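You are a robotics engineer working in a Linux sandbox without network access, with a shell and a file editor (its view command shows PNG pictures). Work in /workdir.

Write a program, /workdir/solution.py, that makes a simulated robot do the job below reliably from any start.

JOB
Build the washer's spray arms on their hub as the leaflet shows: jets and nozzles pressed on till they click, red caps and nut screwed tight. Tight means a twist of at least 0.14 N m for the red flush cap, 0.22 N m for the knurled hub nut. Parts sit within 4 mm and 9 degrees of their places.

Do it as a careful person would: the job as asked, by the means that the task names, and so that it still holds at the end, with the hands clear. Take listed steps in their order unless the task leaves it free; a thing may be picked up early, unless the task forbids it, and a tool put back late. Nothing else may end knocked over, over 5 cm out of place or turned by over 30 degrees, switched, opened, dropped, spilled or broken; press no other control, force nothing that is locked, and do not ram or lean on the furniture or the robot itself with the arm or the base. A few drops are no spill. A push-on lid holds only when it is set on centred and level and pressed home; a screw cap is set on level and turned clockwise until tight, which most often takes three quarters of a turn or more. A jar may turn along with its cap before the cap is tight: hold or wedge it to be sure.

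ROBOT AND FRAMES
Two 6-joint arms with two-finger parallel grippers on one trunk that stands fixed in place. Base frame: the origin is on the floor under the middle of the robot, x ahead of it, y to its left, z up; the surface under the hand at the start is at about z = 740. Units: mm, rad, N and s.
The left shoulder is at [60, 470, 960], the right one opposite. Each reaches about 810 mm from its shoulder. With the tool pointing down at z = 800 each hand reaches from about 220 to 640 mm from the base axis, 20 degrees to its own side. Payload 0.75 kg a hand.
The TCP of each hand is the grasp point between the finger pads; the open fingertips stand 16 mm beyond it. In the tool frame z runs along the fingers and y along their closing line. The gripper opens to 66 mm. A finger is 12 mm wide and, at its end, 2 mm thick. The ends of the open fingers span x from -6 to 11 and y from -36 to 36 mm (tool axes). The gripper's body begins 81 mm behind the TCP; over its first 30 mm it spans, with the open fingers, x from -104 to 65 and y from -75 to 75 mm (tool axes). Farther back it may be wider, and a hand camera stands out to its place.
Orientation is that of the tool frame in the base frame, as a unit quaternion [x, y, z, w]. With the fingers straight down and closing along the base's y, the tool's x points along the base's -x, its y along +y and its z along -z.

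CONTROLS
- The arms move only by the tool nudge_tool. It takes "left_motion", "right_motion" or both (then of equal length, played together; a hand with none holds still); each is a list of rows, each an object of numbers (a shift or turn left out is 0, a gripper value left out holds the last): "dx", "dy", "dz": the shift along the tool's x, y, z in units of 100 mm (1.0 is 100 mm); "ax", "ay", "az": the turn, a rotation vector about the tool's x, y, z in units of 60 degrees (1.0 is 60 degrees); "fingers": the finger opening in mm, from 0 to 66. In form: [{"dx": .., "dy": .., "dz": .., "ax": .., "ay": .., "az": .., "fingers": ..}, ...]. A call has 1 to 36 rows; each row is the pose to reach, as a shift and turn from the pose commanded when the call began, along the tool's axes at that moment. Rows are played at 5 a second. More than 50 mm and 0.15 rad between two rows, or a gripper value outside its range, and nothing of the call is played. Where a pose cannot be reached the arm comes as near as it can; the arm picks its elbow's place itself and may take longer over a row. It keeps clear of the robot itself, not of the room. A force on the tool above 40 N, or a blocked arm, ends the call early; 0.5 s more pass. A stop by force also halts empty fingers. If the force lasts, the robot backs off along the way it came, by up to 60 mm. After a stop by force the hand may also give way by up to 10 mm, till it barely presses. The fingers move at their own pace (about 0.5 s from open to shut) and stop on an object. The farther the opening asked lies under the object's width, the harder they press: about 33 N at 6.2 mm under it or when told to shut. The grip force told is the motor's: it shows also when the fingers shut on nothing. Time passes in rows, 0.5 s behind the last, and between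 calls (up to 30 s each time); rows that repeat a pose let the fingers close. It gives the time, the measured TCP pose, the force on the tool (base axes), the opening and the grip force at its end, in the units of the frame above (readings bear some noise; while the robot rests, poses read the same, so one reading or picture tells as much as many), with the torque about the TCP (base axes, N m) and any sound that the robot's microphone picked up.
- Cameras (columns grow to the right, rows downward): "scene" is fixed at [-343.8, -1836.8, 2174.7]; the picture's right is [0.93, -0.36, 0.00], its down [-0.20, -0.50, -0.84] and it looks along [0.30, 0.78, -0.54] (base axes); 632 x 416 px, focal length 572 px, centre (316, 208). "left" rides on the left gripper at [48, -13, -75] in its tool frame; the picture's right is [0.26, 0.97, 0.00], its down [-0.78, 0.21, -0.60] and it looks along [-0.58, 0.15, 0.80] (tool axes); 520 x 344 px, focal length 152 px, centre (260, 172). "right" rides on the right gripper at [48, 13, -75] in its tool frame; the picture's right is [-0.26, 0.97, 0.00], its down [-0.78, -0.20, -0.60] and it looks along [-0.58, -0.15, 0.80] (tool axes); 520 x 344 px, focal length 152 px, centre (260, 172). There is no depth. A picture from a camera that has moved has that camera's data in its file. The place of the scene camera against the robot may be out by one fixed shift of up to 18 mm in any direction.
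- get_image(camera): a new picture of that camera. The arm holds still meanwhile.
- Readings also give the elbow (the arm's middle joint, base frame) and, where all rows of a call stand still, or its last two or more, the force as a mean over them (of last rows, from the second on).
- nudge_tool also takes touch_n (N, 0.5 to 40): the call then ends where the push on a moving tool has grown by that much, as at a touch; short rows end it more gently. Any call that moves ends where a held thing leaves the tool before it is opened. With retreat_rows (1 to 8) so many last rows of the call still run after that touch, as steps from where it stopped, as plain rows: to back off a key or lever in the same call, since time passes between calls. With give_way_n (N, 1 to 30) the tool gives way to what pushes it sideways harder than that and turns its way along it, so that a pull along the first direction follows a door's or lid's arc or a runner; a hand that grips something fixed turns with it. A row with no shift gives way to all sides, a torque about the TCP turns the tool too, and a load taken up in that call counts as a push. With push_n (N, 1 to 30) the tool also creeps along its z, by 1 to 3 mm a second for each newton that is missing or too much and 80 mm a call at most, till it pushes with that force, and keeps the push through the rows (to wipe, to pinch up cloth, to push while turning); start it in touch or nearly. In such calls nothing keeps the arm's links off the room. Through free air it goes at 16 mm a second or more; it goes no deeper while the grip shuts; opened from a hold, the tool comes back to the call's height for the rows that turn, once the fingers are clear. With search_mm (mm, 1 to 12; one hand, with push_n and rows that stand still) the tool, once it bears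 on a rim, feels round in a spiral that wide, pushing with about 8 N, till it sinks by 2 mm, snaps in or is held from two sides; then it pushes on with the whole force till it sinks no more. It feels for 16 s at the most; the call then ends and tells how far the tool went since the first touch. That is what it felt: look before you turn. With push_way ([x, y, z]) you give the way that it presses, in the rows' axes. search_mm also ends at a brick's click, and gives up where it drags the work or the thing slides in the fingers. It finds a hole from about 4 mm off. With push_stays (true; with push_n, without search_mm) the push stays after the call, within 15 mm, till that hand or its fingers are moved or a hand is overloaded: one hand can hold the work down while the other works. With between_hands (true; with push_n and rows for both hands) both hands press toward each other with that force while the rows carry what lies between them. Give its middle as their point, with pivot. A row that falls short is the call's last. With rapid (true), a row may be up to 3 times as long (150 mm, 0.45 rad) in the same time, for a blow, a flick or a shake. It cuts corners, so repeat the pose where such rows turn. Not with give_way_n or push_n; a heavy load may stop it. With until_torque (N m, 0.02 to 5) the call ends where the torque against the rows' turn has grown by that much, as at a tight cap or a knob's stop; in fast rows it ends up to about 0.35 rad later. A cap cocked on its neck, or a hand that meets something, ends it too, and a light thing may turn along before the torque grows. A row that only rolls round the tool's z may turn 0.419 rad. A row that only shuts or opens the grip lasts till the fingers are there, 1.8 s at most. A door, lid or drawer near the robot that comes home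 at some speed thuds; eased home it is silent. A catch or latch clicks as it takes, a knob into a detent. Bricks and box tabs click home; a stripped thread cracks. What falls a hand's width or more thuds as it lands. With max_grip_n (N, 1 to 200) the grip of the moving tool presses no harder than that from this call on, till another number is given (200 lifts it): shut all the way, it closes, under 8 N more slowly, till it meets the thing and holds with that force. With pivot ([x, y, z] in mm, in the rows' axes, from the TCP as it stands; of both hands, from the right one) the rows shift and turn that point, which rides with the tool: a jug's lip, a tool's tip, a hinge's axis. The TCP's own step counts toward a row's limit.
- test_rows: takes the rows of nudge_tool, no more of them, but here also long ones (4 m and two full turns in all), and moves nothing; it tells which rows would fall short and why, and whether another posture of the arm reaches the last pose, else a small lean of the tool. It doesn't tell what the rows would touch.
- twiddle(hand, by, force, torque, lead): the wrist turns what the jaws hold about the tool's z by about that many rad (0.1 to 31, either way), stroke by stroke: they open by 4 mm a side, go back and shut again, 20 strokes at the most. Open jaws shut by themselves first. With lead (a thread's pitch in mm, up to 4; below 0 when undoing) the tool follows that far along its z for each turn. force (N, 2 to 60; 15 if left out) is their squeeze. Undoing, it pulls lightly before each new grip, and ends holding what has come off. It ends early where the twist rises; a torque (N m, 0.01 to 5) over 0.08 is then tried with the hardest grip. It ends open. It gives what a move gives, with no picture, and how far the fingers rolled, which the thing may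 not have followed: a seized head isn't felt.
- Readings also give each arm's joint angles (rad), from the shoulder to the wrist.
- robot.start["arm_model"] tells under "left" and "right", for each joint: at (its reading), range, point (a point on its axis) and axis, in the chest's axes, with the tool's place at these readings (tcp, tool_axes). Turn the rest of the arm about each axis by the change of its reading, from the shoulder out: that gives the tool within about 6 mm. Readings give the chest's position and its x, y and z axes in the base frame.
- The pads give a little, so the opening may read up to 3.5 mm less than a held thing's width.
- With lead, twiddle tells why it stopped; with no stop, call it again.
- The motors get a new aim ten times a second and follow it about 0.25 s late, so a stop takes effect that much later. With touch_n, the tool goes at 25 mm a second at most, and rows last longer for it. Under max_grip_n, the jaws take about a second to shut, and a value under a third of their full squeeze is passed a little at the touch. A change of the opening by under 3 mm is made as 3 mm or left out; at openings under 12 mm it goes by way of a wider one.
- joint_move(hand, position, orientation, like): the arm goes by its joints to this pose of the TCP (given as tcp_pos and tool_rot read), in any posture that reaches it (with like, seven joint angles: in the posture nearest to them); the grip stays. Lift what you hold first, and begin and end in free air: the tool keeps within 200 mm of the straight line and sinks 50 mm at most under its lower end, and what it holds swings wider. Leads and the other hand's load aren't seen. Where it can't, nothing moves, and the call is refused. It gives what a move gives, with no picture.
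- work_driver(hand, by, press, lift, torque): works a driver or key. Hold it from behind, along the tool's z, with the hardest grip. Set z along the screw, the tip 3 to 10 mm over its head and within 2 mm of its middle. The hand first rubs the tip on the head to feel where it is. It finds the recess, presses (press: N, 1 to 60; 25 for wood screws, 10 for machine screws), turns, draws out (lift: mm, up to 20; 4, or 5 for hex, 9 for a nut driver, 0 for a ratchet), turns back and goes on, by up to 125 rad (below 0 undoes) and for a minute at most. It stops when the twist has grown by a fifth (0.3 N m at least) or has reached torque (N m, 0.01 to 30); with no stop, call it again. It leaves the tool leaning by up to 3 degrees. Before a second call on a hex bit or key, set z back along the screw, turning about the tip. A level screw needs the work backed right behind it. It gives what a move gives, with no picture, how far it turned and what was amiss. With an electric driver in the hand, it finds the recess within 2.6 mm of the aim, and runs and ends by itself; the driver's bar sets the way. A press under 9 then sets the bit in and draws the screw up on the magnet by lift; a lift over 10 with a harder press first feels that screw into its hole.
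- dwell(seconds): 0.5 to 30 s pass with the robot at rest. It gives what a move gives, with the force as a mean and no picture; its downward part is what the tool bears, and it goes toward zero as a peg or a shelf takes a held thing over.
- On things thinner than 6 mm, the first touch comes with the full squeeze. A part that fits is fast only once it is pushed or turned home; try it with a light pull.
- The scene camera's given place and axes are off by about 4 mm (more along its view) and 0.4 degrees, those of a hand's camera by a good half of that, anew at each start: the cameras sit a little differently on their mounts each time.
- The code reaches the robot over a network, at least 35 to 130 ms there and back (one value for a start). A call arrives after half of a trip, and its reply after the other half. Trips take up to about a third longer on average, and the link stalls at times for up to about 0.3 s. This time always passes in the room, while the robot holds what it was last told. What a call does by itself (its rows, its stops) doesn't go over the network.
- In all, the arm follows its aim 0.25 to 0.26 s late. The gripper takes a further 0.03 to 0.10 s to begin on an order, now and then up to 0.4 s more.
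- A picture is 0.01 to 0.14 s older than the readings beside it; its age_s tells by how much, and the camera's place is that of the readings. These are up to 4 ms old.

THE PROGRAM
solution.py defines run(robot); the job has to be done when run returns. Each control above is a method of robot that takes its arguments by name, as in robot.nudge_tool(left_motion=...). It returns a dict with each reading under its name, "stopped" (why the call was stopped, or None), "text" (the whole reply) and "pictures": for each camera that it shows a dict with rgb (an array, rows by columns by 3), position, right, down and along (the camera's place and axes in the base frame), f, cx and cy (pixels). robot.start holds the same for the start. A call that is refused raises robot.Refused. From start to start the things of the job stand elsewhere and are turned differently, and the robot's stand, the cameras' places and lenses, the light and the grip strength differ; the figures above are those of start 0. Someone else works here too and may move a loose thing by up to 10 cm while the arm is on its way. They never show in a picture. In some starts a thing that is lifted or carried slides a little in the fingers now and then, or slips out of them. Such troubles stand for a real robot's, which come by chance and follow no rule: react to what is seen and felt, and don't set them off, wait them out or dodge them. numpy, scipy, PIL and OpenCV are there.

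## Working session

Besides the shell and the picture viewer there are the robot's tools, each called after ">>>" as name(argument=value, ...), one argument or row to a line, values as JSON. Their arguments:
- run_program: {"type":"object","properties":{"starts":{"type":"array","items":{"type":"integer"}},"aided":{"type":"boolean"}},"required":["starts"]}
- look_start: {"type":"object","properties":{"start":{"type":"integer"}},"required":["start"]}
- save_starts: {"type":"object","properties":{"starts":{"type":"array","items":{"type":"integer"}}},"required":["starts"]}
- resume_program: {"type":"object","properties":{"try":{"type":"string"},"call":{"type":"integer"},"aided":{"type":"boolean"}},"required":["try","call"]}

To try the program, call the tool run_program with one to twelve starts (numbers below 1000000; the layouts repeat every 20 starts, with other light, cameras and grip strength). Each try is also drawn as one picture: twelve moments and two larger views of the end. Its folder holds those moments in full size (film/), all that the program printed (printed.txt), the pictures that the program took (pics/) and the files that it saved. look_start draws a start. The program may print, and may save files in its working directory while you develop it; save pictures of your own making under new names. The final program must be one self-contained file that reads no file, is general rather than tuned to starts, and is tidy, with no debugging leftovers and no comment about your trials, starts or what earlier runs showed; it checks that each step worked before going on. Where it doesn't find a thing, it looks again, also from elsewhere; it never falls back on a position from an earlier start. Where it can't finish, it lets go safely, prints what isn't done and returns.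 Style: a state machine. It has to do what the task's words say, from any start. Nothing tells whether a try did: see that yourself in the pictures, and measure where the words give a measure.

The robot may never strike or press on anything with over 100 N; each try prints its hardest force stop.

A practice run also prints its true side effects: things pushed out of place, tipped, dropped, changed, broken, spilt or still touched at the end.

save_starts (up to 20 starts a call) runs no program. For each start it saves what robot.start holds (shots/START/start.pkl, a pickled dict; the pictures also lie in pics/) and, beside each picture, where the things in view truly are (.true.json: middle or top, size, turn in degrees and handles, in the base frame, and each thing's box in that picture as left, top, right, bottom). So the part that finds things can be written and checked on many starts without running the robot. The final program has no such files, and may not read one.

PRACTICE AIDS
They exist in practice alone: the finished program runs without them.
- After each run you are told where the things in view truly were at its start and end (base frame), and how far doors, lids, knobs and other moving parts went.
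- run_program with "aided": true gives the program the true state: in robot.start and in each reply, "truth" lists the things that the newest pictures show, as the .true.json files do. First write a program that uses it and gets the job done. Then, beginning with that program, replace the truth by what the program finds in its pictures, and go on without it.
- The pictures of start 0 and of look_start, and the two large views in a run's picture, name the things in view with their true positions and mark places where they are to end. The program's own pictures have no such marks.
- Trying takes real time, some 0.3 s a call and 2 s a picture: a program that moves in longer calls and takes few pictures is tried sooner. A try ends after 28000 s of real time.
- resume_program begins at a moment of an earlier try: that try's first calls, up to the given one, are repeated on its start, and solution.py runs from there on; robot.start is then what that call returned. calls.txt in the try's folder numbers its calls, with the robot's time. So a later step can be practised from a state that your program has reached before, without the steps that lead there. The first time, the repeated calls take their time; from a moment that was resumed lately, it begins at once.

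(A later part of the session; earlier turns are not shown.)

```bash
cd /workdir && cat src/e_survey.py src/f_plan.py
```

```text
# ---------------------------------------------------------------- finding things

def find_plate(view):
    """Where one picture puts the hub's black plate: a dark square on a light ground."""
    xs, ys = np.arange(280, 700, 3.0), np.arange(-400, 400, 3.0)
    image, sharpness = view.ground(TABLE + 5, xs, ys)
    seen = (sharpness > 0.2).astype("f4")
    dark = (image.mean(2) < 0.45) * seen
    x, y = np.meshgrid(*[np.arange(-78, 79, 3.0)] * 2)
    square = np.maximum(abs(x), abs(y))
    shares, covers = [], []
    for zone in ((square < 51) & (np.hypot(x, y) > 40), square > 63):
        dark_part, cover = (cv2.filter2D(a, -1, zone.astype("f4") / zone.sum(), borderType=cv2.BORDER_CONSTANT)
                            for a in (dark, seen))
        shares.append(dark_part / (cover + 0.03))
        covers.append(cover)
    score = (shares[0] - 1.5 * shares[1]) * (np.minimum(*covers) > 0.6)
    row, column = np.unravel_index(np.argmax(score), score.shape)
    return np.array([xs[column], ys[row], TABLE]) if score[row, column] > 0.45 else None


def clusters(points, radius):
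    """Middles of the groups among points, with their counts, the fullest first."""
    points, groups = np.array(points).reshape(-1, 3), []
    while len(points):
        near = np.linalg.norm(points[:, None] - points, axis=2) < radius
        group = near[np.argmax(near.sum(1))]
        groups.append((np.median(points[group], 0), group.sum()))
        points = points[~group]
    return groups


def on_bench(p, hub, astray=0.0):
    """Whether p is in the work area, or at most astray beyond it, and not on the leaflet."""
    x, y = (p - hub.p)[:2]
    return -235 < x < 290 + astray and abs(y) < 560 + astray / 2 and not (x > 265 + astray / 2 and abs(y) < 240 - astray)


def find_hub(views):
    """The hub's rough place, and where each picture that shows it puts it."""
    sightings = {view: p for view in views for p in [find_plate(view)] if p is not None}
    if not sightings:
        raise Setback("the hub was not found")
    hub = Thing(HUB, clusters(list(sightings.values()), 45)[0][0])
    return hub, {view: p for view, p in sightings.items() if norm(p - hub.p) < 60}


def calibrate(hands, views):
    """Works out both arms' errors and the hub's place from pictures of the hub and the coloured parts."""
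    hub, sightings = find_hub(views)
    close = list(sightings)
    if min(sum(view.hand is hand for view in close) for hand in hands) < 3:
        raise Setback("the hub was seen too seldom")
    loose = spread(20, 10, 0.04, 0.03)
    for view in close:
        view.wobble = np.r_[hub.p - sightings[view], 0, 0, 0]
        adjust([view], [hub], (6, 5, 4, 3, 2), [spread(1e-3, 1e-3)], [loose])
    for slack in (0.1, 0.01, 0.001):
        adjust(close, [hub], (4, 3), [spread(20, 1e-3, 0.03)], [WOBBLE + loose * slack] * len(close), hands)
    for view in views:
        view.place()
    for radius, reaches in ((20, (5, 4, 3)), (8, (3, 2, 2, 1.5))):
        parts = [Thing(kind, p) for kind in (JET, NOZZLE, CAP, SPACER)
                 for p, count in clusters([p for view in views for p in view.spots(kind, TABLE)], radius)
                 if count > 1 and on_bench(p, hub)]
        adjust(views, [hub] + parts, reaches, [spread(20, 1e-3, 0.03)] + [spread(10, 1e-3)] * len(parts), None, hands)
    return hub


def find_outlines(views, kind, low, high, z=TABLE):
    """Places in a rectangle where the pictures agree on the outline of a part's top, best first."""
    cell = 3.0 if kind.long else 1.5
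    margin = kind.length / 2 + 5
    xs, ys = (np.arange(a - margin, b + margin, cell) for a, b in zip(low, high))
    top = kind.pieces[0].top
    field, total = np.zeros((len(ys), len(xs)), complex), 0.02
    for view in views:
        image, sharpness = view.ground(z + top, xs, ys)
        slope = (cv2.Sobel(image, -1, 1, 0) + 1j * cv2.Sobel(image, -1, 0, 1)) ** 2
        direction = slope.mean(2)
        weight = cv2.erode(np.minimum(sharpness, 1.0), np.ones((3, 3))) ** 3
        field, total = field + weight * direction / (abs(direction) + 0.2 ** 2), total + weight
    field /= total
    walls = [piece for piece in kind.pieces if isinstance(piece, Wall) and abs(piece.top - top) < 1 and not piece.near_only]
    half = int(margin / cell)
    best, best_yaw = np.zeros(field.shape), np.zeros(field.shape)
    for yaw in np.arange(0, math.pi, rad(2)) if kind.long else [0.0]:
        kernel, turn = np.zeros((2 * half + 1,) * 2, complex), np.exp(1j * yaw)
        for wall in walls:
            at = (wall.line @ [1, 1j]) * turn / cell + half * (1 + 1j)
            np.add.at(kernel, (np.round(at.imag).astype(int), np.round(at.real).astype(int)),
                      (wall.outward[:, :2] @ [1, 1j] * turn) ** 2)
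        kernel /= abs(kernel).sum()
        score = sum(cv2.filter2D(part(field).astype("f4"), -1, part(kernel).astype("f4"), borderType=cv2.BORDER_CONSTANT)
                    for part in (np.real, np.imag))
        best_yaw, best = np.where(score > best, yaw, best_yaw), np.maximum(score, best)
    best = best[half:-half, half:-half]
    found = []
    while len(found) < 8 and best.max() > 0.15:
        row, column = np.unravel_index(np.argmax(best), best.shape)
        found.append(Thing(kind, (xs[column + half], ys[row + half], z), best_yaw[row + half, column + half]))
        found[-1].match = best.max()
        cv2.circle(best, (int(column), int(row)), int(kind.width * 0.75 / cell), 0, -1)
    return found


def sight(views, thing, level=4.0, height=0.7):
    """Fits a part to pictures taken near it, given how well its place is known; False if it is not there."""
    seen = Thing(thing.kind, thing.p, thing.yaw)
    snap(views[:1], seen, 2 * level, 0.05 * seen.kind.long)
    adjust(views, [seen], (3, 2, 1.5), [spread(level, height, 0.05 if seen.kind.long else 1e-5)], wobbles_of(views))
    thing.match = seen.match
    if seen.match > 0.5:
        thing.p, thing.R = seen.p, seen.R
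    return seen.match > 0.5


def find_on_axis(views, place, span):
    """A part that sits at its place or up to span above it; None if there is none."""
    tries = [Thing(place.kind, place.p + UP * height, place.yaw) for height in np.arange(0, span, 4.0)]
    for thing in tries:
        sight(views, thing, 2.5, 2)
    best = max(tries, key=lambda thing: thing.match)
    return best if best.match > (0.75 if place.kind.colour else 0.55) else None


def wobbles_of(views):
    """The last picture is the measure, since the hand goes on from there."""
    return [WOBBLE * 0.5] * (len(views) - 1) + [WOBBLE * 0.02]


def measure_carrier(views, carrier, filled):
    """The hub, or an arm on it with some seats filled, as pictures taken from just above show it."""
    seen = Thing(carrier.kind.fitted_with(filled), carrier.p, carrier.yaw)
    if carrier.kind is HUB:
        adjust(views, [seen], (3, 2, 1.5), [spread(1.5, 0.8, 0.005)], wobbles_of(views))
        return seen
    snap(views[:1], seen, 1.0, 0.09)
    adjust(views, [seen], (3, 2, 1.5), [spread(1.2, 0.8, 0.05, 0.004)], wobbles_of(views))
    if seen.match < 0.3:
        raise Setback(f"the {carrier.kind.name} is not seen on the hub")
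    return seen


def take_stock(views, hub, known, wanted, astray=0.0):
    """Finds on the bench as many parts of each kind as wanted lists, apart from the known ones."""
    found = []
    low, high = hub.p[:2] + [-230, -550 - astray / 2], hub.p[:2] + [290 + astray, 550 + astray / 2]
    for kind in (WASH_ARM, RINSE_ARM, JET, NOZZLE, CAP, SPACER, RING, NUT):
        if kind not in wanted:
            continue
        if kind.colour:
            spots = [p for view in views for p in view.spots(kind, TABLE)]
            candidates = [Thing(kind, p) for p, _ in clusters(spots, 9)]
        else:
            candidates = find_outlines(views, kind, low, high)
        least = 0.55 if kind.long else 0.25
        taken = 0
        for thing in candidates:
            if taken == wanted.count(kind) or not on_bench(thing.p, hub, astray) or not (kind.colour or thing.match > least):
                continue
            if gaps(thing.p[None], blocks_of([hub] + [other for other in known + found if other.p[2] < TABLE + 5]))[0].min() < 4:
                continue
            adjust(views, [thing], (3, 2, 1.5), [spread(4, 1e-3, 0.05 if kind.long else 1e-5)], [WOBBLE * 1e-3] * len(views))
            if thing.match > 0.5:
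                found.append(thing)
                taken += 1
    return found


# ---------------------------------------------------------------- choosing grips

TILTS = [rad(t) for t in (0, 12, 24, 35, 44, 50, 55)]
SWINGS = [rad(s) for s in (0, 15, -15, 30, -30, 45, -45, 60, -60, 80, -80, 100, -100, 125, -125, 150, -150)]


def grid(xs, ys, zs):
    return np.array(list(itertools.product(xs, ys, zs)), float)


def finger_points():
    """Points on one finger; y counts from its inner face."""
    sections = []
    for z in (16, 10, 3, -5, -14, -24, -35, -47, -60):
        back, front, outer = (np.interp(-z, (-16, 0, 20, 38, 62), sizes) for sizes in (
            (-1, -6, -14, -28, -28), (8.6, 11, 16, 28, 28), (2.5, 9.5, 18, 27, 30)))
        sections.append(grid(np.linspace(back, front, 3 if z > -10 else 5), np.linspace(0, outer, 2 if z > -10 else 3), [z]))
    return np.vstack(sections)


FINGER = finger_points()
GRIPPER = np.vstack([
    grid((-20, -7, 7, 20), np.linspace(-76, 76, 13), [-73]), grid((-20, 20), np.linspace(-76, 76, 13), [-96]),
    *[grid([x], (-24, -12, 0, 12, 24), [z]) for x, z in ((33, -85), (45, -75), (55, -69), (66, -79), (52, -92))],
    grid(np.linspace(-115, -35, 6), (-30, -15, 0, 15, 30), [-95]),
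    grid([25], (-35, -18, 0, 18, 35), np.linspace(-110, -240, 9))])


@functools.lru_cache(maxsize=None)
def hand_points(opening):
    finger = FINGER + [0, opening / 2, 0]
    return np.vstack([finger, finger * [1, -1, 1], GRIPPER])


def clearance(points, blocks):
    """How far points stay from blocks, room overhead counting threefold."""
    level, upright = gaps(points, blocks)
    return np.hypot(np.maximum(level, 0), 3 * np.maximum(upright, 0)).min(initial=99)


class Hold:
    """How a part sits in a hand: its place and its axes in the tool frame."""

    def __init__(self, hand, kind, tilt):
        self.hand, self.kind, self.tilt = hand, kind, tilt
        R = tool_axes(0, tilt)
        lowest = 16 * math.cos(tilt) + max(8.6 * math.sin(tilt), -math.sin(tilt))
        self.p, self.R = R.T @ [(R @ PAD)[0], 0, -kind.grip_height - lowest], R.T
        self.room = clearance((GRIPPER - self.p) @ self.R, Thing(kind, np.zeros(3)).blocks())
        self.taken, self.seen = (self.p, self.R), True

    def tool_pose(self, p, heading):
        """Where the tool is when the part stands upright at p."""
        R = rot_z(heading) @ self.R.T
        return p - R @ self.p, R

    def part_pose(self, p, R):
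        return p + R @ self.p, R @ self.R

    def sound(self):
        """Whether the part is still held as it was meant to be."""
        tips = (np.array([(8.6, 0, 16), (-1, 0, 16)]) - self.p) @ self.R
        turned = norm(to_rotvec(tool_axes(0, self.tilt) @ self.R))
        return self.seen and turned < 0.17 and 1 < tips[:, 2].min() < self.kind.grip_height + 4.5

    def cost(self, p, heading, blocks, lift):
        """How awkward it is to have the part at p, coming straight down from lift above it."""
        tcp, R = self.tool_pose(p, heading)
        low = self.hand.angles(tcp, R)
        high = low if low is None else self.hand.angles(tcp + UP * lift, R, low[3])
        least_bend = 0.52 if p[2] < TABLE + 5 else 0.68
        if high is None or min(low[2], high[2]) < least_bend or low[4] * high[4] < 0 or min(abs(low[4]), abs(high[4])) < 0.2:
            return math.inf
        room = min(self.room, clearance(hand_points(self.kind.jaws) @ R.T + tcp, blocks))
        if room < 3:
            return math.inf
        looking = self.hand.angles(tcp + UP * (lift + 50), R, high[3])
        wrist_flips = looking is not None and (looking[4] * np.sign(low[4]) < 0.15 or abs(looking[3]) > 1.5)
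        return (5 * wrist_flips + (max(0, 16 - room) / 5) ** 2 + (wrap(heading - self.hand.azimuth(p)) / 1.2) ** 2
                + (max(0, 0.95 - high[2], high[2] - 2.45) / 0.18) ** 2 + (max(0, 0.5 - abs(low[4])) / 0.25) ** 2
                + (low[3] / 1.5) ** 2 + (self.tilt / 0.7) ** 2)

    def best_heading(self, place, blocks, lift=30.0, sweep=0.0):
        """Cost and heading of the best way to have the part at a place, and to turn it clockwise by sweep."""
        blocks = blocks[gaps(place.p[None], blocks)[0][0] < 260]
        azimuth = self.hand.azimuth(place.p)
        headings = (place.yaw, place.yaw + math.pi) if self.kind.long else [azimuth + swing for swing in SWINGS]
        best = math.inf, azimuth
        for heading in headings:
            cost = 0.0
            for turned in np.linspace(0, sweep, math.ceil(sweep / 0.4) + 1):
                cost = max(cost, self.cost(place.p, heading - turned, blocks, lift))
                if cost >= best[0]:
                    break
            best = min(best, (cost, heading))
        return best


class Move(NamedTuple):
    """One way to take a part from where it is to a place."""
    cost: float
    hold: Hold = None
    pick_heading: float = 0.0
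    place: Thing = None
    place_heading: float = 0.0


def cheapest(moves):
    return min(moves, key=lambda move: move.cost, default=Move(math.inf))


class Options:
    """For each hand and tilt, the best way to have a part at one place."""

    def __init__(self, hands, place, blocks, lift=30.0, sweep=0.0):
        self.place, self.ways = place, {}
        for hand in hands:
            if norm((place.p - shoulder(hand.side))[:2]) < 790:
                for tilt in TILTS:
                    self.ways[hand, tilt] = Hold(hand, place.kind, tilt).best_heading(place, blocks, lift, sweep)

    def cost(self):
        return min((cost for cost, _ in self.ways.values()), default=math.inf)

    def move_to(self, goal):
        return cheapest(Move(cost + goal.ways[key][0], Hold(key[0], self.place.kind, key[1]), heading,
                             goal.place, goal.ways[key][1]) for key, (cost, heading) in self.ways.items() if key in goal.ways)
```

```bash
cd /workdir && sed -n 1,380p src/g_job.py
```

```text
# ---------------------------------------------------------------- the job

# Poses of the left hand (x, y, z, heading, tilt) that show its half of the bench, and swings and tilts that show the hub.
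BENCH_POSES = ((330, 120, 960, -60, 0), (400, 60, 940, -30, 20), (380, -40, 930, -80, 30), (470, 160, 960, -70, 5),
               (560, 110, 930, -25, 35), (430, 180, 920, 5, 45), (570, 300, 950, -60, 10), (620, 450, 940, 10, 15),
               (450, 360, 960, 40, 0), (450, 560, 960, -10, -10), (310, 480, 960, 30, -5), (300, 280, 950, -20, -15))
HUB_POSES = ((0, 15), (-40, 35), (0, 50), (50, 35), (30, 10))
SEARCH_STEPS = [(0, 0)] + [(r * math.cos(a), r * math.sin(a)) for r, count in ((1.9, 6), (3.6, 11))
                           for a in np.arange(count) * 2 * math.pi / count]
# Where a part is aimed at its peg, landing by landing: mm ahead and to the left of the place that is seen.
AIMS = [(0, 0), (-1.5, 0), (1.5, 0), (0, 1.4), (0, -1.4), (0, 0), (-2.8, 0), (2.8, 0), (-1.6, 2), (1.6, -2), (-1.6, -2), (1.6, 2)]
ATTEMPTS = 15                                               # setbacks at one seat
ASTRAY = 110.0                                              # mm by which a part may be off the work area
PIECE = rad(16)                                             # of a turning stroke, between two readings of the twist
PROUD = {JET: 1.0, NOZZLE: 5.0, CAP: 2.5, NUT: 7.5}         # mm above its seat, before it is pressed or screwed
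RIM = {JET: 5.5, NOZZLE: 11.5, CAP: 5.5}                    # mm above its seat, from where on it may stand on the rim
PITCH = {CAP: 0.85, NUT: 1.25}                              # mm a turn
PLAY = {WASH_ARM: 0.05, RINSE_ARM: 0.12}                    # rad by which an arm tips on the shaft


class Seat:
    """A place in the assembly: on the hub, or along the arm that sits in the seat host."""

    def __init__(self, kind, height, entry, host=None, offset=0.0, turn=0.0):
        self.kind, self.height, self.entry = kind, height, entry
        self.host, self.offset, self.turn = host, offset, turn
        self.part, self.done, self.failures = None, False, 0
        self.landings, self.turned, self.shunned = 0, 0.0, set()

    def on(self, carrier):
        return Thing(self.kind, carrier.at([self.offset, 0, self.height]), carrier.yaw + self.turn)


def leaflet():
    """The seats in the order in which the leaflet fills them."""
    wash, rinse = Seat(WASH_ARM, 39, SHAFT_TOP, turn=math.pi / 2), Seat(RINSE_ARM, 89, SHAFT_TOP)
    return [Seat(RING, 30, SHAFT_TOP), wash, *[Seat(JET, 24, 33, wash, x) for x in JET_PEGS],
            *[Seat(CAP, 24, 33, wash, x) for x in CAP_STUDS], Seat(SPACER, 63, SHAFT_TOP), rinse,
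            *[Seat(NOZZLE, 16, 24, rinse, x) for x in NOZZLE_PEGS], Seat(RING, 105, SHAFT_TOP), Seat(NUT, 114, STUD_TOP)]


class Job:
    """The state machine. Each state is a method that returns the next state, or None at the end."""

    def __init__(self, robot):
        self.robot = robot
        self.hands = [Hand(robot, "left"), Hand(robot, "right")]
        self.cameras = {hand: Camera(hand) for hand in self.hands}
        self.hand = self.hands[0]
        self.seats = leaflet()
        self.seat = self.seats[0]
        self.hub, self.loose = None, []
        self.part = self.move = self.hold = None
        self.local = self.place = None

    def run(self):
        state = self.survey
        while state:
            try:
                state = state()
            except (Setback, self.robot.Refused) as trouble:
                print(f"{self.seat.kind.name}: {trouble}")
                self.seat.failures += 1
                state = None if state == self.finish else self.finish if self.seat.failures > ATTEMPTS + 4 else self.recover
        self.report()

    # ------------------------------------------------------------ what is where

    def carrier(self, seat):
        return seat.host.part if seat.host else self.hub

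    def straight_place(self, seat):
        return seat.on(seat.host.on(self.hub) if seat.host else self.hub)

    def mounted(self):
        return [seat.part for seat in self.seats if seat.part]

    def obstacles(self, without=None):
        """The blocks that a hand has to keep clear of, to take the part without: other parts, the hub,
        the robot's own stand, and wherever the leaflet may be."""
        stand = [(0, 0, 1, 0, 185, 650, 0, 840)]
        if self.hub is None:
            return np.array(stand + [(600, 0, 1, 0, 400, 800, 0, TABLE + STUD_TOP)], float)
        x, y = self.hub.p[:2]
        card = np.array([(x + 335 + 35 * step, y, 1, 0, 100, 300, 0, TABLE + 60 + 72 * step) for step in range(4)])
        if without:
            card = card[gaps(without.p[None], card)[0][0] > 45]
        things = [thing for thing in [self.hub] + self.loose + self.mounted() if thing is not without]
        return np.vstack([blocks_of(things), card, stand])

    # ------------------------------------------------------------ getting about

    def shortfall(self, tcp, R):
        """How much higher the working hand, with what it holds, has to be to pass a pose safely."""
        points = hand_points(66)[::3]
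        if self.hold:
            points = np.vstack([points, self.hold.kind.underside @ self.hold.R.T + self.hold.p])
        points = points @ R.T + tcp
        level, upright = gaps(points, self.obstacles(self.part if self.hold else None))
        return max(0.0, TABLE + 35 - points[:, 2].min(), (22 - upright - 3 * np.maximum(level - 35, 0)).max())

    def go(self, p, R, **options):
        """Takes the working hand to a pose, no higher over the bench than it has to."""
        self.hand.travel(self.hand.within_reach(p, R), R, self.shortfall, **options)

    def back_off(self):
        """Draws the working hand straight up into free air."""
        hand = self.hand
        path = hand.rise(hand.q, max(self.shortfall(*hand.pose()), 15))
        hand.goal = hand.pose(path[-1])
        hand.drive(path, free=False)
        hand.anchor()

    def park(self):
        self.go(np.array([300.0, 520.0 * self.hand.side, 1000.0]), tool_axes(0, 0))

    def use(self, hand):
        if hand is not self.hand:
            self.park()
            self.hand = hand

    def shoot(self):
        return self.cameras[self.hand].shoot()

    def carry(self, p, heading, **options):
        self.hand.line(*self.hold.tool_pose(p, heading), **options)

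    def held_at(self):
        return self.hold.part_pose(*self.hand.pose())[0]

    def let_go(self):
        """Opens the fingers and draws them up past the part."""
        kind, self.hold = self.hold.kind, None
        self.hand.relax(rest=0)
        self.hand.set_fingers(kind.jaws)
        p, R = self.hand.goal
        self.hand.line(self.hand.within_reach(p + UP * (kind.height + 12), R), step=8)

    # ------------------------------------------------------------ states

    def look_from(self, hand, poses):
        self.use(hand)
        views = []
        for p, R in poses:
            if hand.angles(hand.within_reach(p, R), R) is not None:
                self.go(p, R, fingers=66, rest=2)
                views.append(self.shoot())
        return views

    def pose_to_see(self, hand, p, swing, tilt, distance):
        """A pose from which the hand's camera has a place in plain view, short of the fingers."""
        heading = hand.azimuth(p) + rad(swing)
        R = tool_axes(heading, rad(tilt))
        tcp = p - distance * tool_axes(heading, rad(tilt + 8))[:, 2] - R @ self.cameras[hand].mount
        return np.r_[tcp[:2], max(tcp[2], TABLE + STUD_TOP + 45)], R

    def view_bench(self):
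        """Pictures of the whole bench from both hands, turned a little further at each attempt."""
        turn = 12 * ((self.seat.failures + 1) % 3 - 1)
        return [view for hand in sorted(self.hands, key=lambda hand: hand is not self.hand) for view in self.look_from(
            hand, [(np.array([x, y * hand.side, z], float), tool_axes(rad(heading + turn) * hand.side, rad(tilt)))
                   for x, y, z, heading, tilt in BENCH_POSES])]

    def survey(self):
        """Looks the bench over with both hands, calibrates them and lists the parts."""
        for self.hand in self.hands:
            self.hand.anchor()
            self.park()
        views = self.view_bench()
        for camera in self.cameras.values():
            own = [view for view in views if view.camera is camera]
            camera.learn_white(own)
            camera.learn_mount(own[:6])
        middle = find_hub(views)[0].p
        for hand in self.hands:
            views += self.look_from(hand, [self.pose_to_see(hand, middle, swing * hand.side, tilt, 270) for swing, tilt in HUB_POSES])
        self.hub = calibrate(self.hands, views)
        for hand in self.hands:
            hand.goal = hand.pose()
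        self.loose = take_stock(views, self.hub, [], [seat.kind for seat in self.seats])
        return self.choose

    def choose(self):
        """Picks the next seat, a part for it and a way to bring it there."""
        self.seat = seat = next((seat for seat in self.seats if not seat.done), None)
        if seat is None:
            self.seat = self.seats[-1]
            return self.finish
        if seat.failures >= ATTEMPTS:
            return self.finish
        self.part = None
        if seat.kind.long and self.clear_the_way():
            return self.fetch
        parts = [part for part in self.loose if part.kind is seat.kind]
        if not parts:
            raise Setback("none is in sight")
        lift = max(seat.entry + 20 - seat.height, 30)
        goal = Options(self.hands, seat.on(self.carrier(seat)), self.obstacles(), lift)
        goal.ways = {way: (1.5 * cost + 4 * (way in seat.shunned), heading) for way, (cost, heading) in goal.ways.items()}
        picks = {part: Options(self.hands, part, self.obstacles(part)) for part in parts}
        moves = {part: picks[part].move_to(goal) for part in parts}
        self.part = min(parts, key=lambda part: (moves[part].cost, picks[part].cost()))
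        self.move = moves[self.part]
        if self.move.cost > 5 + goal.cost():
            self.move = cheapest([self.move, self.by_way_of_bench(picks[self.part], goal)])
        if self.move.cost == math.inf:
            raise Setback("no hand can bring it to its place")
        return self.fetch

    def free_places(self, part):
        """Places on the bench with room for a part, also once both arms are on the hub."""
        others = [thing for thing in [self.hub] + self.loose if thing is not part]
        arms = [self.straight_place(seat) for seat in self.seats if seat.kind.long and seat.kind is not part.kind]
        places = []
        for x, y in itertools.product(np.arange(-185, 130, 35), np.arange(-400, 401, 40)):
            for yaw in np.arange(0, math.pi, rad(15)) if part.kind.long else [0.0]:
                place = Thing(part.kind, self.hub.at([x, y, 0]), yaw)
                rim = place.at(part.kind.underside) - self.hub.p
                if rim[:, 0].min() > 205 - self.hub.p[0] and rim[:, 0].max() < 220 and abs(rim[:, 1]).max() < 500 and norm(place.p - part.p) > 30:
                    above = self.mounted() if part.kind.long else arms
                    place.match = min(room_around(place, others), room_around(place, above), 45)
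                    if place.match > 14:
                        places.append(place)
        return places

    def by_way_of_bench(self, pick, goal=None):
        """A move that puts a part down where it is easy to take, for goal if one is given."""
        takers = [hand for (hand, _), (cost, _) in (goal or pick).ways.items() if cost < (goal or pick).cost() + 2]
        givers = [hand for (hand, _), (cost, _) in pick.ways.items() if cost < pick.cost() + 2]

        def unhandiness(place):
            reach = [min(self.wrist_reach(hand, place) for hand in hands or self.hands) for hands in (givers, takers)]
            return max(*reach, 430) - 2 * place.match

        moves = []
        for place in sorted(self.free_places(pick.place), key=unhandiness)[:24 if pick.place.kind.long else 6]:
            there = Options(self.hands, place, self.obstacles(pick.place))
            move = pick.move_to(there)
            moves.append(move._replace(cost=move.cost + 4 + (there.move_to(goal).cost if goal else there.cost())))
        return cheapest(moves)

    @staticmethod
    def wrist_reach(hand, place):
        """How far from the shoulder the wrist is when the hand, somewhat tilted, takes a part."""
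        away = (place.p - shoulder(hand.side))[:2]
        if not place.kind.long:
            return norm(away) - 110
        return min(norm(away + sign * 110 * place.R[:2, 0]) for sign in (1, -1))

    def clear_the_way(self):
        """Plans to move a loose part that would be hard to reach once the next arm is on the hub and fitted out."""
        arm = [self.straight_place(seat) for seat in self.seats if self.seat in (seat, seat.host)]
        for part in self.loose:
            if part.kind is not self.seat.kind and room_around(part, arm) < 90:
                blocks = np.vstack([self.obstacles(part), blocks_of(arm) + [0, 0, 0, 0, 0, 0, 3, 0]])
                if room_around(part, arm) < 8 or Options(self.hands, part, blocks).cost() > 8:
                    self.part, self.move = part, self.by_way_of_bench(Options(self.hands, part, self.obstacles(part)))
                    if self.move.cost < math.inf:
                        return True
        return False

    def fetch(self):
        """Looks at the part from two heights, takes it and lifts it."""
        part, hold, hand = self.part, self.move.hold, self.move.hold.hand
        kind, planned = part.kind, Thing(part.kind, part.p, part.yaw)
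        self.use(hand)

        def pose(height):
            turned = wrap(part.yaw - planned.yaw, math.pi) if kind.long else 0.0
            return hold.tool_pose(part.p + UP * height, self.move.pick_heading + turned)

        self.go(*pose(kind.height + 55), fingers=kind.jaws, rest=2)
        views = [self.shoot()]
        if not sight(views, part):
            raise Setback(f"the {kind.name} is not where it was")
        if norm(part.p - planned.p) > 8 or abs(wrap(part.yaw - planned.yaw)) > 0.1:
            return self.choose
        hand.line(*pose(kind.height + 14), rest=2)
        views.append(self.shoot())
        if not sight(views, part):
            raise Setback(f"the {kind.name} is not where it was")
        hand.line(*pose(5), step=6)
        hand.line(*pose(0), step=3)
        hand.settle(1.6)
        self.grip(hold, part.p)
        hand.line(hand.goal[0] + UP * 15, step=5, rest=0)
        return self.put_down if self.move.place.p[2] < TABLE + 5 else self.line_up

    def grip(self, hold, p):
        """Shuts the fingers on a part that stands at p."""
        hand, kind = hold.hand, hold.kind
        hand.set_fingers(0, 4)
        if not kind.width - 4 < hand.opening < kind.width + 1.5:
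            raise Setback(f"the fingers shut to {hand.opening:.0f} mm")
        tcp, R = hand.pose()
        hold.p = R.T @ (p - tcp) * [1, 0, 1]
        hold.taken = hold.p, hold.R
        self.hold, hand.heard = hold, ""
        hand.relax(rest=0)

    def holds_on(self):
        return self.hold is not None and self.hand.opening > self.hold.kind.width - 6

    def look_at_load(self):
        """Takes a picture, reads from it how the part sits in the fingers, and blanks the part out."""
        if not self.holds_on():
            raise Setback("it has left the fingers")
        view, hold = self.shoot(), self.hold
        tcp, R = view.tool
        taken, upright = tcp + R @ hold.taken[0], R @ hold.taken[1]
        axes = block_diag(upright, R)
        doubt = axes @ np.diag(np.array([1.2, 1.2, 1.1, 0.015, 0.05, 0.015]) ** 2) @ axes.T
        fits = []
        for slid in (0, 4, -4, 8, 12, 16):
            part = Thing(hold.kind, taken - UP * slid)
            part.R = upright
            adjust([view], [part], (6, 4, 3, 2, 1.5), [doubt], [WOBBLE * 1e-4])
            fits.append((part.match - 0.1 * (slid != 0) - 0.01 * norm(part.p - taken + UP * slid) ** 2, part))
            if fits[-1][0] > 0.8:
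                break
        part = max(fits, key=lambda fit: fit[0])[1]
        hold.seen = part.match > (0.4 if hold.kind.long else 0.45)
        if hold.seen:
            hold.p, hold.R = R.T @ (part.p - tcp), R.T @ part.R
        view.mask(part.at(hold.kind.hull))
        return view

    def set_aside(self):
        """Finds room on the bench for the part in the hand."""
        hold, blocks = self.hold, self.obstacles(self.part)
        self.seat.shunned.add((hold.hand, hold.tilt))
        places = sorted(self.free_places(self.part), key=lambda place: self.wrist_reach(hold.hand, place) - 3 * place.match)
        self.move = cheapest(Move(cost, hold, heading, place, heading)
                             for place in places[:30] for cost, heading in [hold.best_heading(place, blocks)])
        if self.move.cost == math.inf:
            raise Setback("there is no room to put it down")
        return self.put_down

    def put_down(self):
        place, heading = self.move.place, self.move.place_heading
        self.go(*self.hold.tool_pose(place.p + UP * 25, heading), rest=2)
        self.look_at_load()
        for height in (5, -1.5) if self.hold.seen else (17, 11, 5, -1.5):
            if not self.hand.blocked():
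                self.carry(place.p + UP * height, heading, step=4, free=False)
        self.part.p, self.part.R = np.r_[self.held_at()[:2], TABLE], rot_z(heading)
        self.let_go()
        return self.choose

    def line_up(self):
        """Looks at the seat from two heights and centres the part over it."""
        seat, hand, heading = self.seat, self.hand, self.move.place_heading
        local = carrier = self.carrier(seat)
        top = (seat.entry if seat.host else STUD_TOP) - seat.height
        aside = rot_z(heading) @ [0, 55 * hand.side, 0] if seat.kind.long else np.zeros(3)
        views = []
        for offset in (aside + UP * (top + (28 if seat.kind.long else 42)), UP * (top + 14)):
            p, R = self.hold.tool_pose(seat.on(local).p + offset, heading)
            if views:
                hand.line(hand.within_reach(p, R), R, rest=2)
            else:
                self.go(p, R, rest=2)
            views.append(self.look_at_load())
            if not self.hold.sound():
                seat.failures += 1
                return self.set_aside
            local = measure_carrier(views, carrier, [other for other in self.seats if other.done and seat.host and other.host is seat.host])
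        if seat.host:
            carrier.R = local.R
            local.p = local.p + rot_z(heading) @ [*AIMS[seat.landings % len(AIMS)], 0]
        self.local, self.place = local, seat.on(local)
        self.carry(self.place.p + UP * (seat.entry - seat.height + 4), heading, step=5)
        hand.settle(1.3)
        if hand.blocked():
            raise Setback("it meets something above its seat")
        return self.set_on if seat.host else self.slide_on

    def slide_on(self):
```

```bash
cd /workdir && sed -n '381,$p' src/g_job.py; cat src/x_rec.py; cat mkres.py
```

```text
        """Leads a part down the shaft or the stud, feeling round if it lands on the rim."""
        seat, hand, heading = self.seat, self.hand, self.move.place_heading
        mouth, bottom = self.place.p + UP * (seat.entry - seat.height), self.place.p[2] + PROUD.get(seat.kind, 0)
        depth = min(11.0, mouth[2] - bottom)
        for step in SEARCH_STEPS:
            p, R = self.hold.tool_pose(mouth + [*step, -depth], heading)
            if any(step):
                hand.come_down(p, R, depth + 6, rest=2, free=False)
            else:
                hand.line(p, R, step=3, rest=2, free=False)
            if self.held_at()[2] < mouth[2] - 0.57 * depth:
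                break
        else:
            raise Setback("it does not go on")
        axis, before = self.held_at()[:2], math.inf
        while bottom + 2 < self.held_at()[2] < before - 1.5:
            before = self.held_at()[2]
            self.carry(np.r_[axis, max(before - 14, bottom - 1.5)], heading, step=3.5, free=False)
        seat.done = seat.kind is RING and self.held_at()[2] < bottom + 4 and self.holds_on()
        self.install()
        self.let_go()
        return self.tighten if seat.kind is NUT else self.choose if seat.done else self.check

    def install(self):
        place = self.seat.on(self.carrier(self.seat))
        self.part.p, self.part.R, self.seat.part = place.p, place.R, self.part
        self.loose.remove(self.part)

    def on_peg(self, proud, tip):
        """The tool's pose with the held part proud of its seat, when the arm has tipped under it by tip.
        Tipping wedges the arm straight on the shaft."""
        seat, arm = self.seat, self.seat.host.kind
        askew = wrap(self.local.yaw - seat.host.on(self.hub).yaw)
        swung = Thing(arm, self.local.p, self.local.yaw - askew * tip / PLAY[arm])
        about = swung.R[:, 1] * np.sign(seat.offset)
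        pivot = swung.at([0, 0, seat.height / 2])
        p = pivot + from_rotvec(about * tip) @ (seat.on(swung).p + UP * proud - pivot) + UP * 18 * tip
        for share in (1, 0.7, 0.4, 0):
            R = from_rotvec(about * tip * share) @ self.hold.tool_pose(p, self.move.place_heading)[1]
            q = self.hand.angles(p - R @ self.hold.p, R, self.hand.q[3])
            if q is not None and q[2] > 0.5:
                break
        return p - R @ self.hold.p, R

    def bear_down(self, newtons):
        """Pushes the held part onto the tipped arm. Gives how far it then is from sitting home."""
        hand, tip = self.hand, PLAY[self.seat.host.kind]
        home = self.on_peg(0, tip)[0]
        outward = (self.place.p - self.hub.p) * [1, 1, 0] / abs(self.seat.offset)
        hand.follow([self.on_peg(max((hand.pose()[0] - home)[2] - 0.5, -5), tip)], push=-newtons * (UP + tip * outward),
                    rest=2, free=False, way=[0, 1, 0, 0, 0, 0])
        return hand.pose()[0] - home

    def land(self):
        """Lowers the held part onto its peg or stud, and on till the arm has tipped as far as its play allows."""
        seat = self.seat
        proud, play = PROUD[seat.kind], PLAY[seat.host.kind]
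        self.hand.follow([self.on_peg(height, 0) for height in np.arange(proud, seat.entry - seat.height + 2, 3)[::-1]]
                         + [self.on_peg(proud, tip) for tip in np.linspace(0, play, 5)[1:]] + [self.on_peg(proud - 1.5, play)],
                         rest=2, free=False)
        self.bear_down(4)
        return self.bear_down(4)[2]

    def comes_off(self):
        """Tries the held part with a light pull."""
        self.hand.relax(rest=0)
        self.hand.line(self.hand.goal[0] + UP * (self.place.p[2] + 28 - self.held_at()[2]), step=5, rest=2, free=False)
        return self.hand.miss()[2] > -8

    def set_on(self):
        """Sets a part on its peg or stud and makes sure that it does not stand on the rim."""
        kind = self.seat.kind
        self.seat.landings += 1
        if self.land() > RIM[kind]:
            if self.comes_off():
                raise Setback("it stood on the rim")
            self.land()
        if kind is not CAP:
            return self.press
        self.install()
        self.level_arm(self.place.p + UP * PROUD[CAP], self.move.place_heading)
        return self.tighten

    def clicked(self):
        return self.seat.kind in (JET, NOZZLE) and any(sound in self.hand.heard for sound in ("snap", "click"))

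    def press(self):
        """Presses a jet or a nozzle on, ever harder, till it clicks. A nozzle that doesn't sink is off centre."""
        landed = self.held_at()[2]
        for newtons in (8, 12, 16, 19, 22):
            stuck = self.seat.kind is NOZZLE and self.seat.landings % 6 != 0 and self.held_at()[2] > landed - 2.7
            if self.clicked() or stuck and newtons > 16:
                break
            self.bear_down(newtons)
        if not self.clicked():
            raise Setback("it did not click")
        self.install()
        self.level_arm(self.place.p, self.move.place_heading)
        return self.check

    def level_arm(self, p, heading):
        """Leads an arm back, by the part held on it near p, to lie level and straight, and lets go."""
        seat = self.seat
        across = seat.host.on(self.hub).R[:, 1]
        self.carry(p + across * (across @ (self.straight_place(seat).p - p)), heading, step=3, free=False)
        self.swing_arm(seat)
        self.let_go()

    def swing_arm(self, seat):
        """Notes that the arm under a seat has followed the part held on it."""
        arm, lever = seat.host.part, (self.held_at() - self.hub.p) * np.sign(seat.offset)
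        arm.R = rot_z(math.atan2(lever[1], lever[0]))
        for other in self.seats:
            if other.part and other.host is seat.host:
                other.part.p = other.on(arm).p

    def plan_strokes(self, seat, sweeps):
        """The hold, first heading and sweep that suit a seated part best."""
        place, blocks = seat.on(self.carrier(seat)), self.obstacles(seat.part)
        plans = []
        for sweep in sweeps:
            for (hand, tilt), (cost, heading) in Options(self.hands, place, blocks, 30, sweep).ways.items():
                plans.append((cost + 6 / (sweep + 0.1) + (hand is not self.hand), Hold(hand, place.kind, tilt), heading, sweep))
        cost, *plan = min(plans, key=lambda plan: plan[0])
        if cost == math.inf:
            raise Setback("no hand can take hold of it")
        return plan

    def straddle(self, part, hold, heading):
        """Brings the open fingers round a part of the assembly."""
        self.use(hold.hand)
        self.go(*hold.tool_pose(part.p + UP * 30, heading), fingers=part.kind.jaws, rest=2)
        sight([self.shoot()], part, 5 if self.seat.host else 2, 1.0)
        self.hand.line(*hold.tool_pose(part.p, heading), step=5)

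    def stroke(self, heading, sweep, stiff):
        """Turns the held part clockwise in short pieces till it resists. Gives the twist after each piece."""
        hand, middle, twists = self.hand, self.held_at(), []
        while len(twists) < round(sweep / PIECE):
            headings = heading - PIECE * (len(twists) + np.array([1, 2, 3]) / 3)
            hand.follow([self.hold.tool_pose(middle, h) for h in headings], rest=0, free=False)
            twists.append(hand.torque[2])
            if twists[-1] > stiff and len(twists) > 1 or abs(hand.miss() @ rot_z(headings[-1])[:, 0]) > 4:
                break
        return twists

    def tighten(self):
        """Turns a cap or the nut stroke by stroke till it resists, and does so again under a fresh grip."""
        seat, part = self.seat, self.seat.part
        plan, first, sweep = self.plan_strokes(seat, (8 * PIECE, 6 * PIECE, 3 * PIECE))
        hand, floor, resisted = plan.hand, seat.on(self.carrier(seat)).p[2], False

        def height():
            return floor + max(PROUD[part.kind] - PITCH[part.kind] * seat.turned / (2 * math.pi), 0)

        part.p[2] = height()
        self.straddle(part, plan, first)
        while seat.turned < 2 * math.pi * (PROUD[part.kind] / PITCH[part.kind] + 3 + seat.failures):
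            part.p[2] = height()
            sight([self.shoot()], part, 3.5 if seat.host else 2, 0.5)
            hand.goal = plan.tool_pose(part.p, first)
            hand.settle(1.8, 2)
            self.grip(Hold(hand, part.kind, plan.tilt), part.p)
            stiff = 0.11 + 0.005 * hand.squeeze
            twists = self.stroke(first, sweep, stiff)
            turned = len(twists) * PIECE
            seat.turned += turned
            part.p = self.held_at()
            if seat.host:
                self.swing_arm(seat)
            if resisted and twists[-1] > stiff and len(twists) <= 3:
                hand.relax(rest=0)
                if seat.host:
                    self.level_arm(np.r_[part.p[:2], floor], yaw_tilt(hand.goal[1])[0])
                else:
                    self.let_go()
                return self.check
            resisted = twists[-1] > stiff
            self.hold = None
            hand.relax(rest=0)
            hand.set_fingers(part.kind.jaws, 2)
            back = np.linspace(first - turned, first, 2 * len(twists) + 1)[1:]
            hand.follow([plan.tool_pose(part.p, heading) for heading in back])
        raise Setback("it does not get tight")

    def check(self):
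        """Looks whether the part sits on its seat."""
        seat = self.seat
        place = seat.on(self.carrier(seat))
        seen = Thing(seat.kind, place.p, place.yaw)
        if not sight([self.shoot()], seen, 4 if seat.host else 1.5, 3) or seen.p[2] > place.p[2] + 3.5:
            raise Setback("it is not seen sitting home")
        seat.part.p, seat.part.R = place.p, seen.R
        seat.done = True
        return self.choose

    def recover(self):
        """Backs away from a setback, and goes on with the part in the hand or looks for it."""
        seat, hand = self.seat, self.hand
        hand.relax()
        if self.hold and not seat.part:
            self.part.p = np.r_[self.held_at()[:2], TABLE]
            if self.clicked():
                self.install()
        if seat.part or not self.holds_on():
            self.hold = None
            hand.set_fingers(self.part.kind.jaws if self.part else 66)
        self.back_off()
        if self.hub is None:
            return self.survey if seat.failures < ATTEMPTS else self.finish
        if self.hold:
            again = seat.failures % 6 and seat.failures < ATTEMPTS and self.move.place.p[2] > TABLE + 5
            return self.line_up if again else self.set_aside
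        return self.search

    def look_around(self, p, distance, swings=(0, 50, -50)):
        hand = self.hand if norm(p - shoulder(self.hand.side)) < 700 else self.hands[int(p[1] < 0)]
        turn = 17 * (self.seat.failures % 3 - 1)
        return self.look_from(hand, [self.pose_to_see(hand, p, swing + turn, 15, distance) for swing in swings])

    def find_loose(self, views, kind):
        """Looks in pictures for one more part on the bench, with the assembly blanked out."""
        for view, thing in itertools.product(views, [self.hub] + self.mounted()):
            view.mask(thing.at(thing.kind.hull))
        return take_stock(views, self.hub, self.loose, [kind], ASTRAY)

    def search(self):
        """Looks for a part: on its seat, then near where it was, then all over the bench."""
        seat = self.seat
        self.part = part = self.part or Thing(seat.kind, self.hub.p)
        if seat.failures >= ATTEMPTS:
            return self.finish
        if part in self.loose:
            self.loose.remove(part)
        place = seat.on(self.carrier(seat))
        if part.kind is seat.kind and norm((part.p - place.p)[:2]) < 25:
            found = find_on_axis(self.look_around(place.p, 170, (0, 40)), place, seat.entry - seat.height + 8)
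            if found:
                part.p, part.R = found.p, found.R
                return self.take_up(found.p[2] - place.p[2])
        seat.part = None
        found = (self.find_loose(self.look_around(np.r_[part.p[:2], TABLE], 290), part.kind)
                 or self.find_loose(self.view_bench(), part.kind))
        if not found:
            raise Setback("it was not found again")
        self.loose += found
        return self.choose

    def take_up(self, proud):
        """Goes on with a part that was found on its seat, standing proud of it by so much."""
        seat = self.seat
        if seat.kind in PITCH and proud < PROUD[seat.kind] + 3.5:
            seat.part = self.part
            return self.tighten
        if seat.kind is RING or proud < 3.5 and (seat.part or not seat.host):
            seat.part, seat.done = self.part, True
        else:
            seat.part = None
            self.loose.append(self.part)
        return self.choose

    def finish(self):
        """Lets go, clears the work and says how far the job has got."""
        if self.hold:
            self.let_go()
        self.park()
        return None

    def report(self):
        missing = [seat.kind.name for seat in self.seats if not seat.done]
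        print("Not done: " + ", ".join(missing) if missing else "The spray arms are built.")


def run(robot):
    Job(robot).run()


# ---- development only
import pickle, time, traceback, copy
np.set_printoptions(precision=2, suppress=True, linewidth=170)
LOG = []
class Recorder:
    def __init__(s, robot):
        s.r = robot; s.start = robot.start; s.Refused = robot.Refused; LOG.append(('start', {}, robot.start))
    def __getattr__(s, name):
        def call(**kw):
            try: rep = getattr(s.r, name)(**kw)
            except s.r.Refused as e:
                LOG.append((name, kw, str(e))); raise
            keep = dict(rep)
            if name == 'get_image':
                keep['pictures'] = {k: dict(v, rgb=cv2.imencode('.jpg', v['rgb'], [cv2.IMWRITE_JPEG_QUALITY, 97, cv2.IMWRITE_JPEG_SAMPLING_FACTOR, cv2.IMWRITE_JPEG_SAMPLING_FACTOR_444])[1]) for k, v in rep['pictures'].items()}
            else: keep['pictures'] = {}
            keep['text'] = keep['text'][-400:] if keep.get('stopped') or keep.get('heard') else ''
            LOG.append((name, kw, keep)); return rep
        return call
NOTES = []
def note(tag, **kw): NOTES.append((len(LOG) - 1, tag, kw))
def _th(t): return None if t is None else (t.kind.name, t.p.copy(), t.R.copy(), t.match)
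def _snap(J):
    return dict(hand=J.hand.name, seat=J.seats.index(J.seat), part=_th(J.part), place=_th(getattr(J, 'place', None)), hub=_th(J.hub),
                hold=J.hold and (J.hold.p.copy(), J.hold.R.copy(), J.hold.tilt), pose=J.hand.pose(), goal=J.hand.goal,
                loose=[_th(t) for t in J.loose], mounted=[_th(t) for t in J.mounted()],
                move=J.move and J.move.hold and (J.move.cost, J.move.hold.hand.name, J.move.hold.tilt, J.move.pick_heading, _th(J.move.place), J.move.place_heading),
                cal={h.name: (h.errors.copy(), J.cameras[h].mount_error.copy(), J.cameras[h].white.copy(), h.forth.copy(), h.back.copy()) for h in J.hands})
def _wrap(name):
    f = getattr(Job, name)
    @functools.wraps(f)
    def g(J, *a, **k):
        note('>' + name, args=[x for x in a if isinstance(x, (int, float))], **_snap(J))
        try: r = f(J, *a, **k)
        except Exception as e:
            note('!' + name, error=repr(e), **_snap(J)); raise
        note('<' + name, **_snap(J)); return r
    setattr(Job, name, g)
for _n in list(vars(Job)):
    if callable(vars(Job)[_n]) and not isinstance(vars(Job)[_n], staticmethod) and _n not in ('__init__', 'run', 'carrier', 'straight_place', 'mounted', 'obstacles', 'held_at', 'shoot', 'free_places', 'go', 'use', 'carry', 'shortfall', 'on_peg', 'holds_on', 'clicked', 'report'): _wrap(_n)
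_adjust = adjust
def adjust(views, things, *a, **k):
    before = [_th(t) for t in things]; _adjust(views, things, *a, **k)
    if len(views) < 6: note('adjust', before=before, after=[_th(t) for t in things], views=[(v.index, v.position.copy(), v.axes.copy(), v.wobble.copy()) for v in views])
_vinit = View.__init__
def _vi(v, *a):
    v.index = len(LOG) - 1; _vinit(v, *a)
View.__init__ = _vi
_drive = Hand.drive
def _dr(h, path, *a, **k):
    try: _drive(h, path, *a, **k)
    finally: note('drive', hand=h.name, goal=h.goal, pose=h.pose(), push=k.get('push'), force=h.force, torque=h.torque, opening=h.opening, heard=h.heard[-60:])
Hand.drive = _dr
_run = run
def run(robot):
    try: _run(Recorder(robot))
    finally: pickle.dump((LOG, NOTES), open('log.pkl', 'wb'))
# dev: mkres.py RUN START SEAT [extra.py] -> solution.py that resumes at the first choose of that seat
from dv import *
import base64,subprocess
L,N=load(int(sys.argv[1]),int(sys.argv[2])); seat=int(sys.argv[3])
i,_,k=[x for x in N if x[1]=='<choose' and x[2]['seat']==seat][0]
st=dict(L[0][2]); st['pictures']={n:{a:(np.asarray(b).tolist()) for a,b in p.items() if a!='rgb'} for n,p in st['pictures'].items()}; st.pop('truth',None)
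last={}
for h in('left','right'):
    j=i
    while not(isinstance(L[j][2],dict) and h+'_tcp_pos' in L[j][2]): j-=1
    last.update({a:b for a,b in L[j][2].items() if a.startswith(h)})
st0={a:b for a,b in st.items()}
blob=base64.b64encode(pickle.dumps((st0,last,k))).decode()
subprocess.run(['./mk.sh'])
open('solution.py','a').write('''
import base64
def _run(robot):
    st0,last,k=pickle.loads(base64.b64decode("%s"))
    robot.start=st0; LOG[0]=('start',{},st0); J=Job(robot); KK={x.name:x for x in list(globals().values()) if isinstance(x,Kind)}
    def th(t):
        x=Thing(KK[t[0]],t[1]); x.R=t[2].copy(); return x
    J.hub=th(k['hub']); J.loose=[th(t) for t in k['loose']]
    for s,t in zip(J.seats,k['mounted']): s.part=th(t); s.done=True
    for h in J.hands:
        h.errors,J.cameras[h].mount_error,J.cameras[h].white,h.forth,h.back=k['cal'][h.name]
        h.read(last); h.command=h.q-SAG*gravity_torque(h.side,h.q); h.goal=h.pose(); h.anchor()
    J.hand=[h for h in J.hands if h.name==k['hand']][0]
    J.survey=J.choose
    if 'hook' in globals(): hook(J)
    J.run()
'''%blob+(open(sys.argv[4]).read() if len(sys.argv)>4 else ''))
print('resume try=%s call=%d'%(last_ if 0 else '%03d_start%s'%(int(sys.argv[1]),sys.argv[2]),i))
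```

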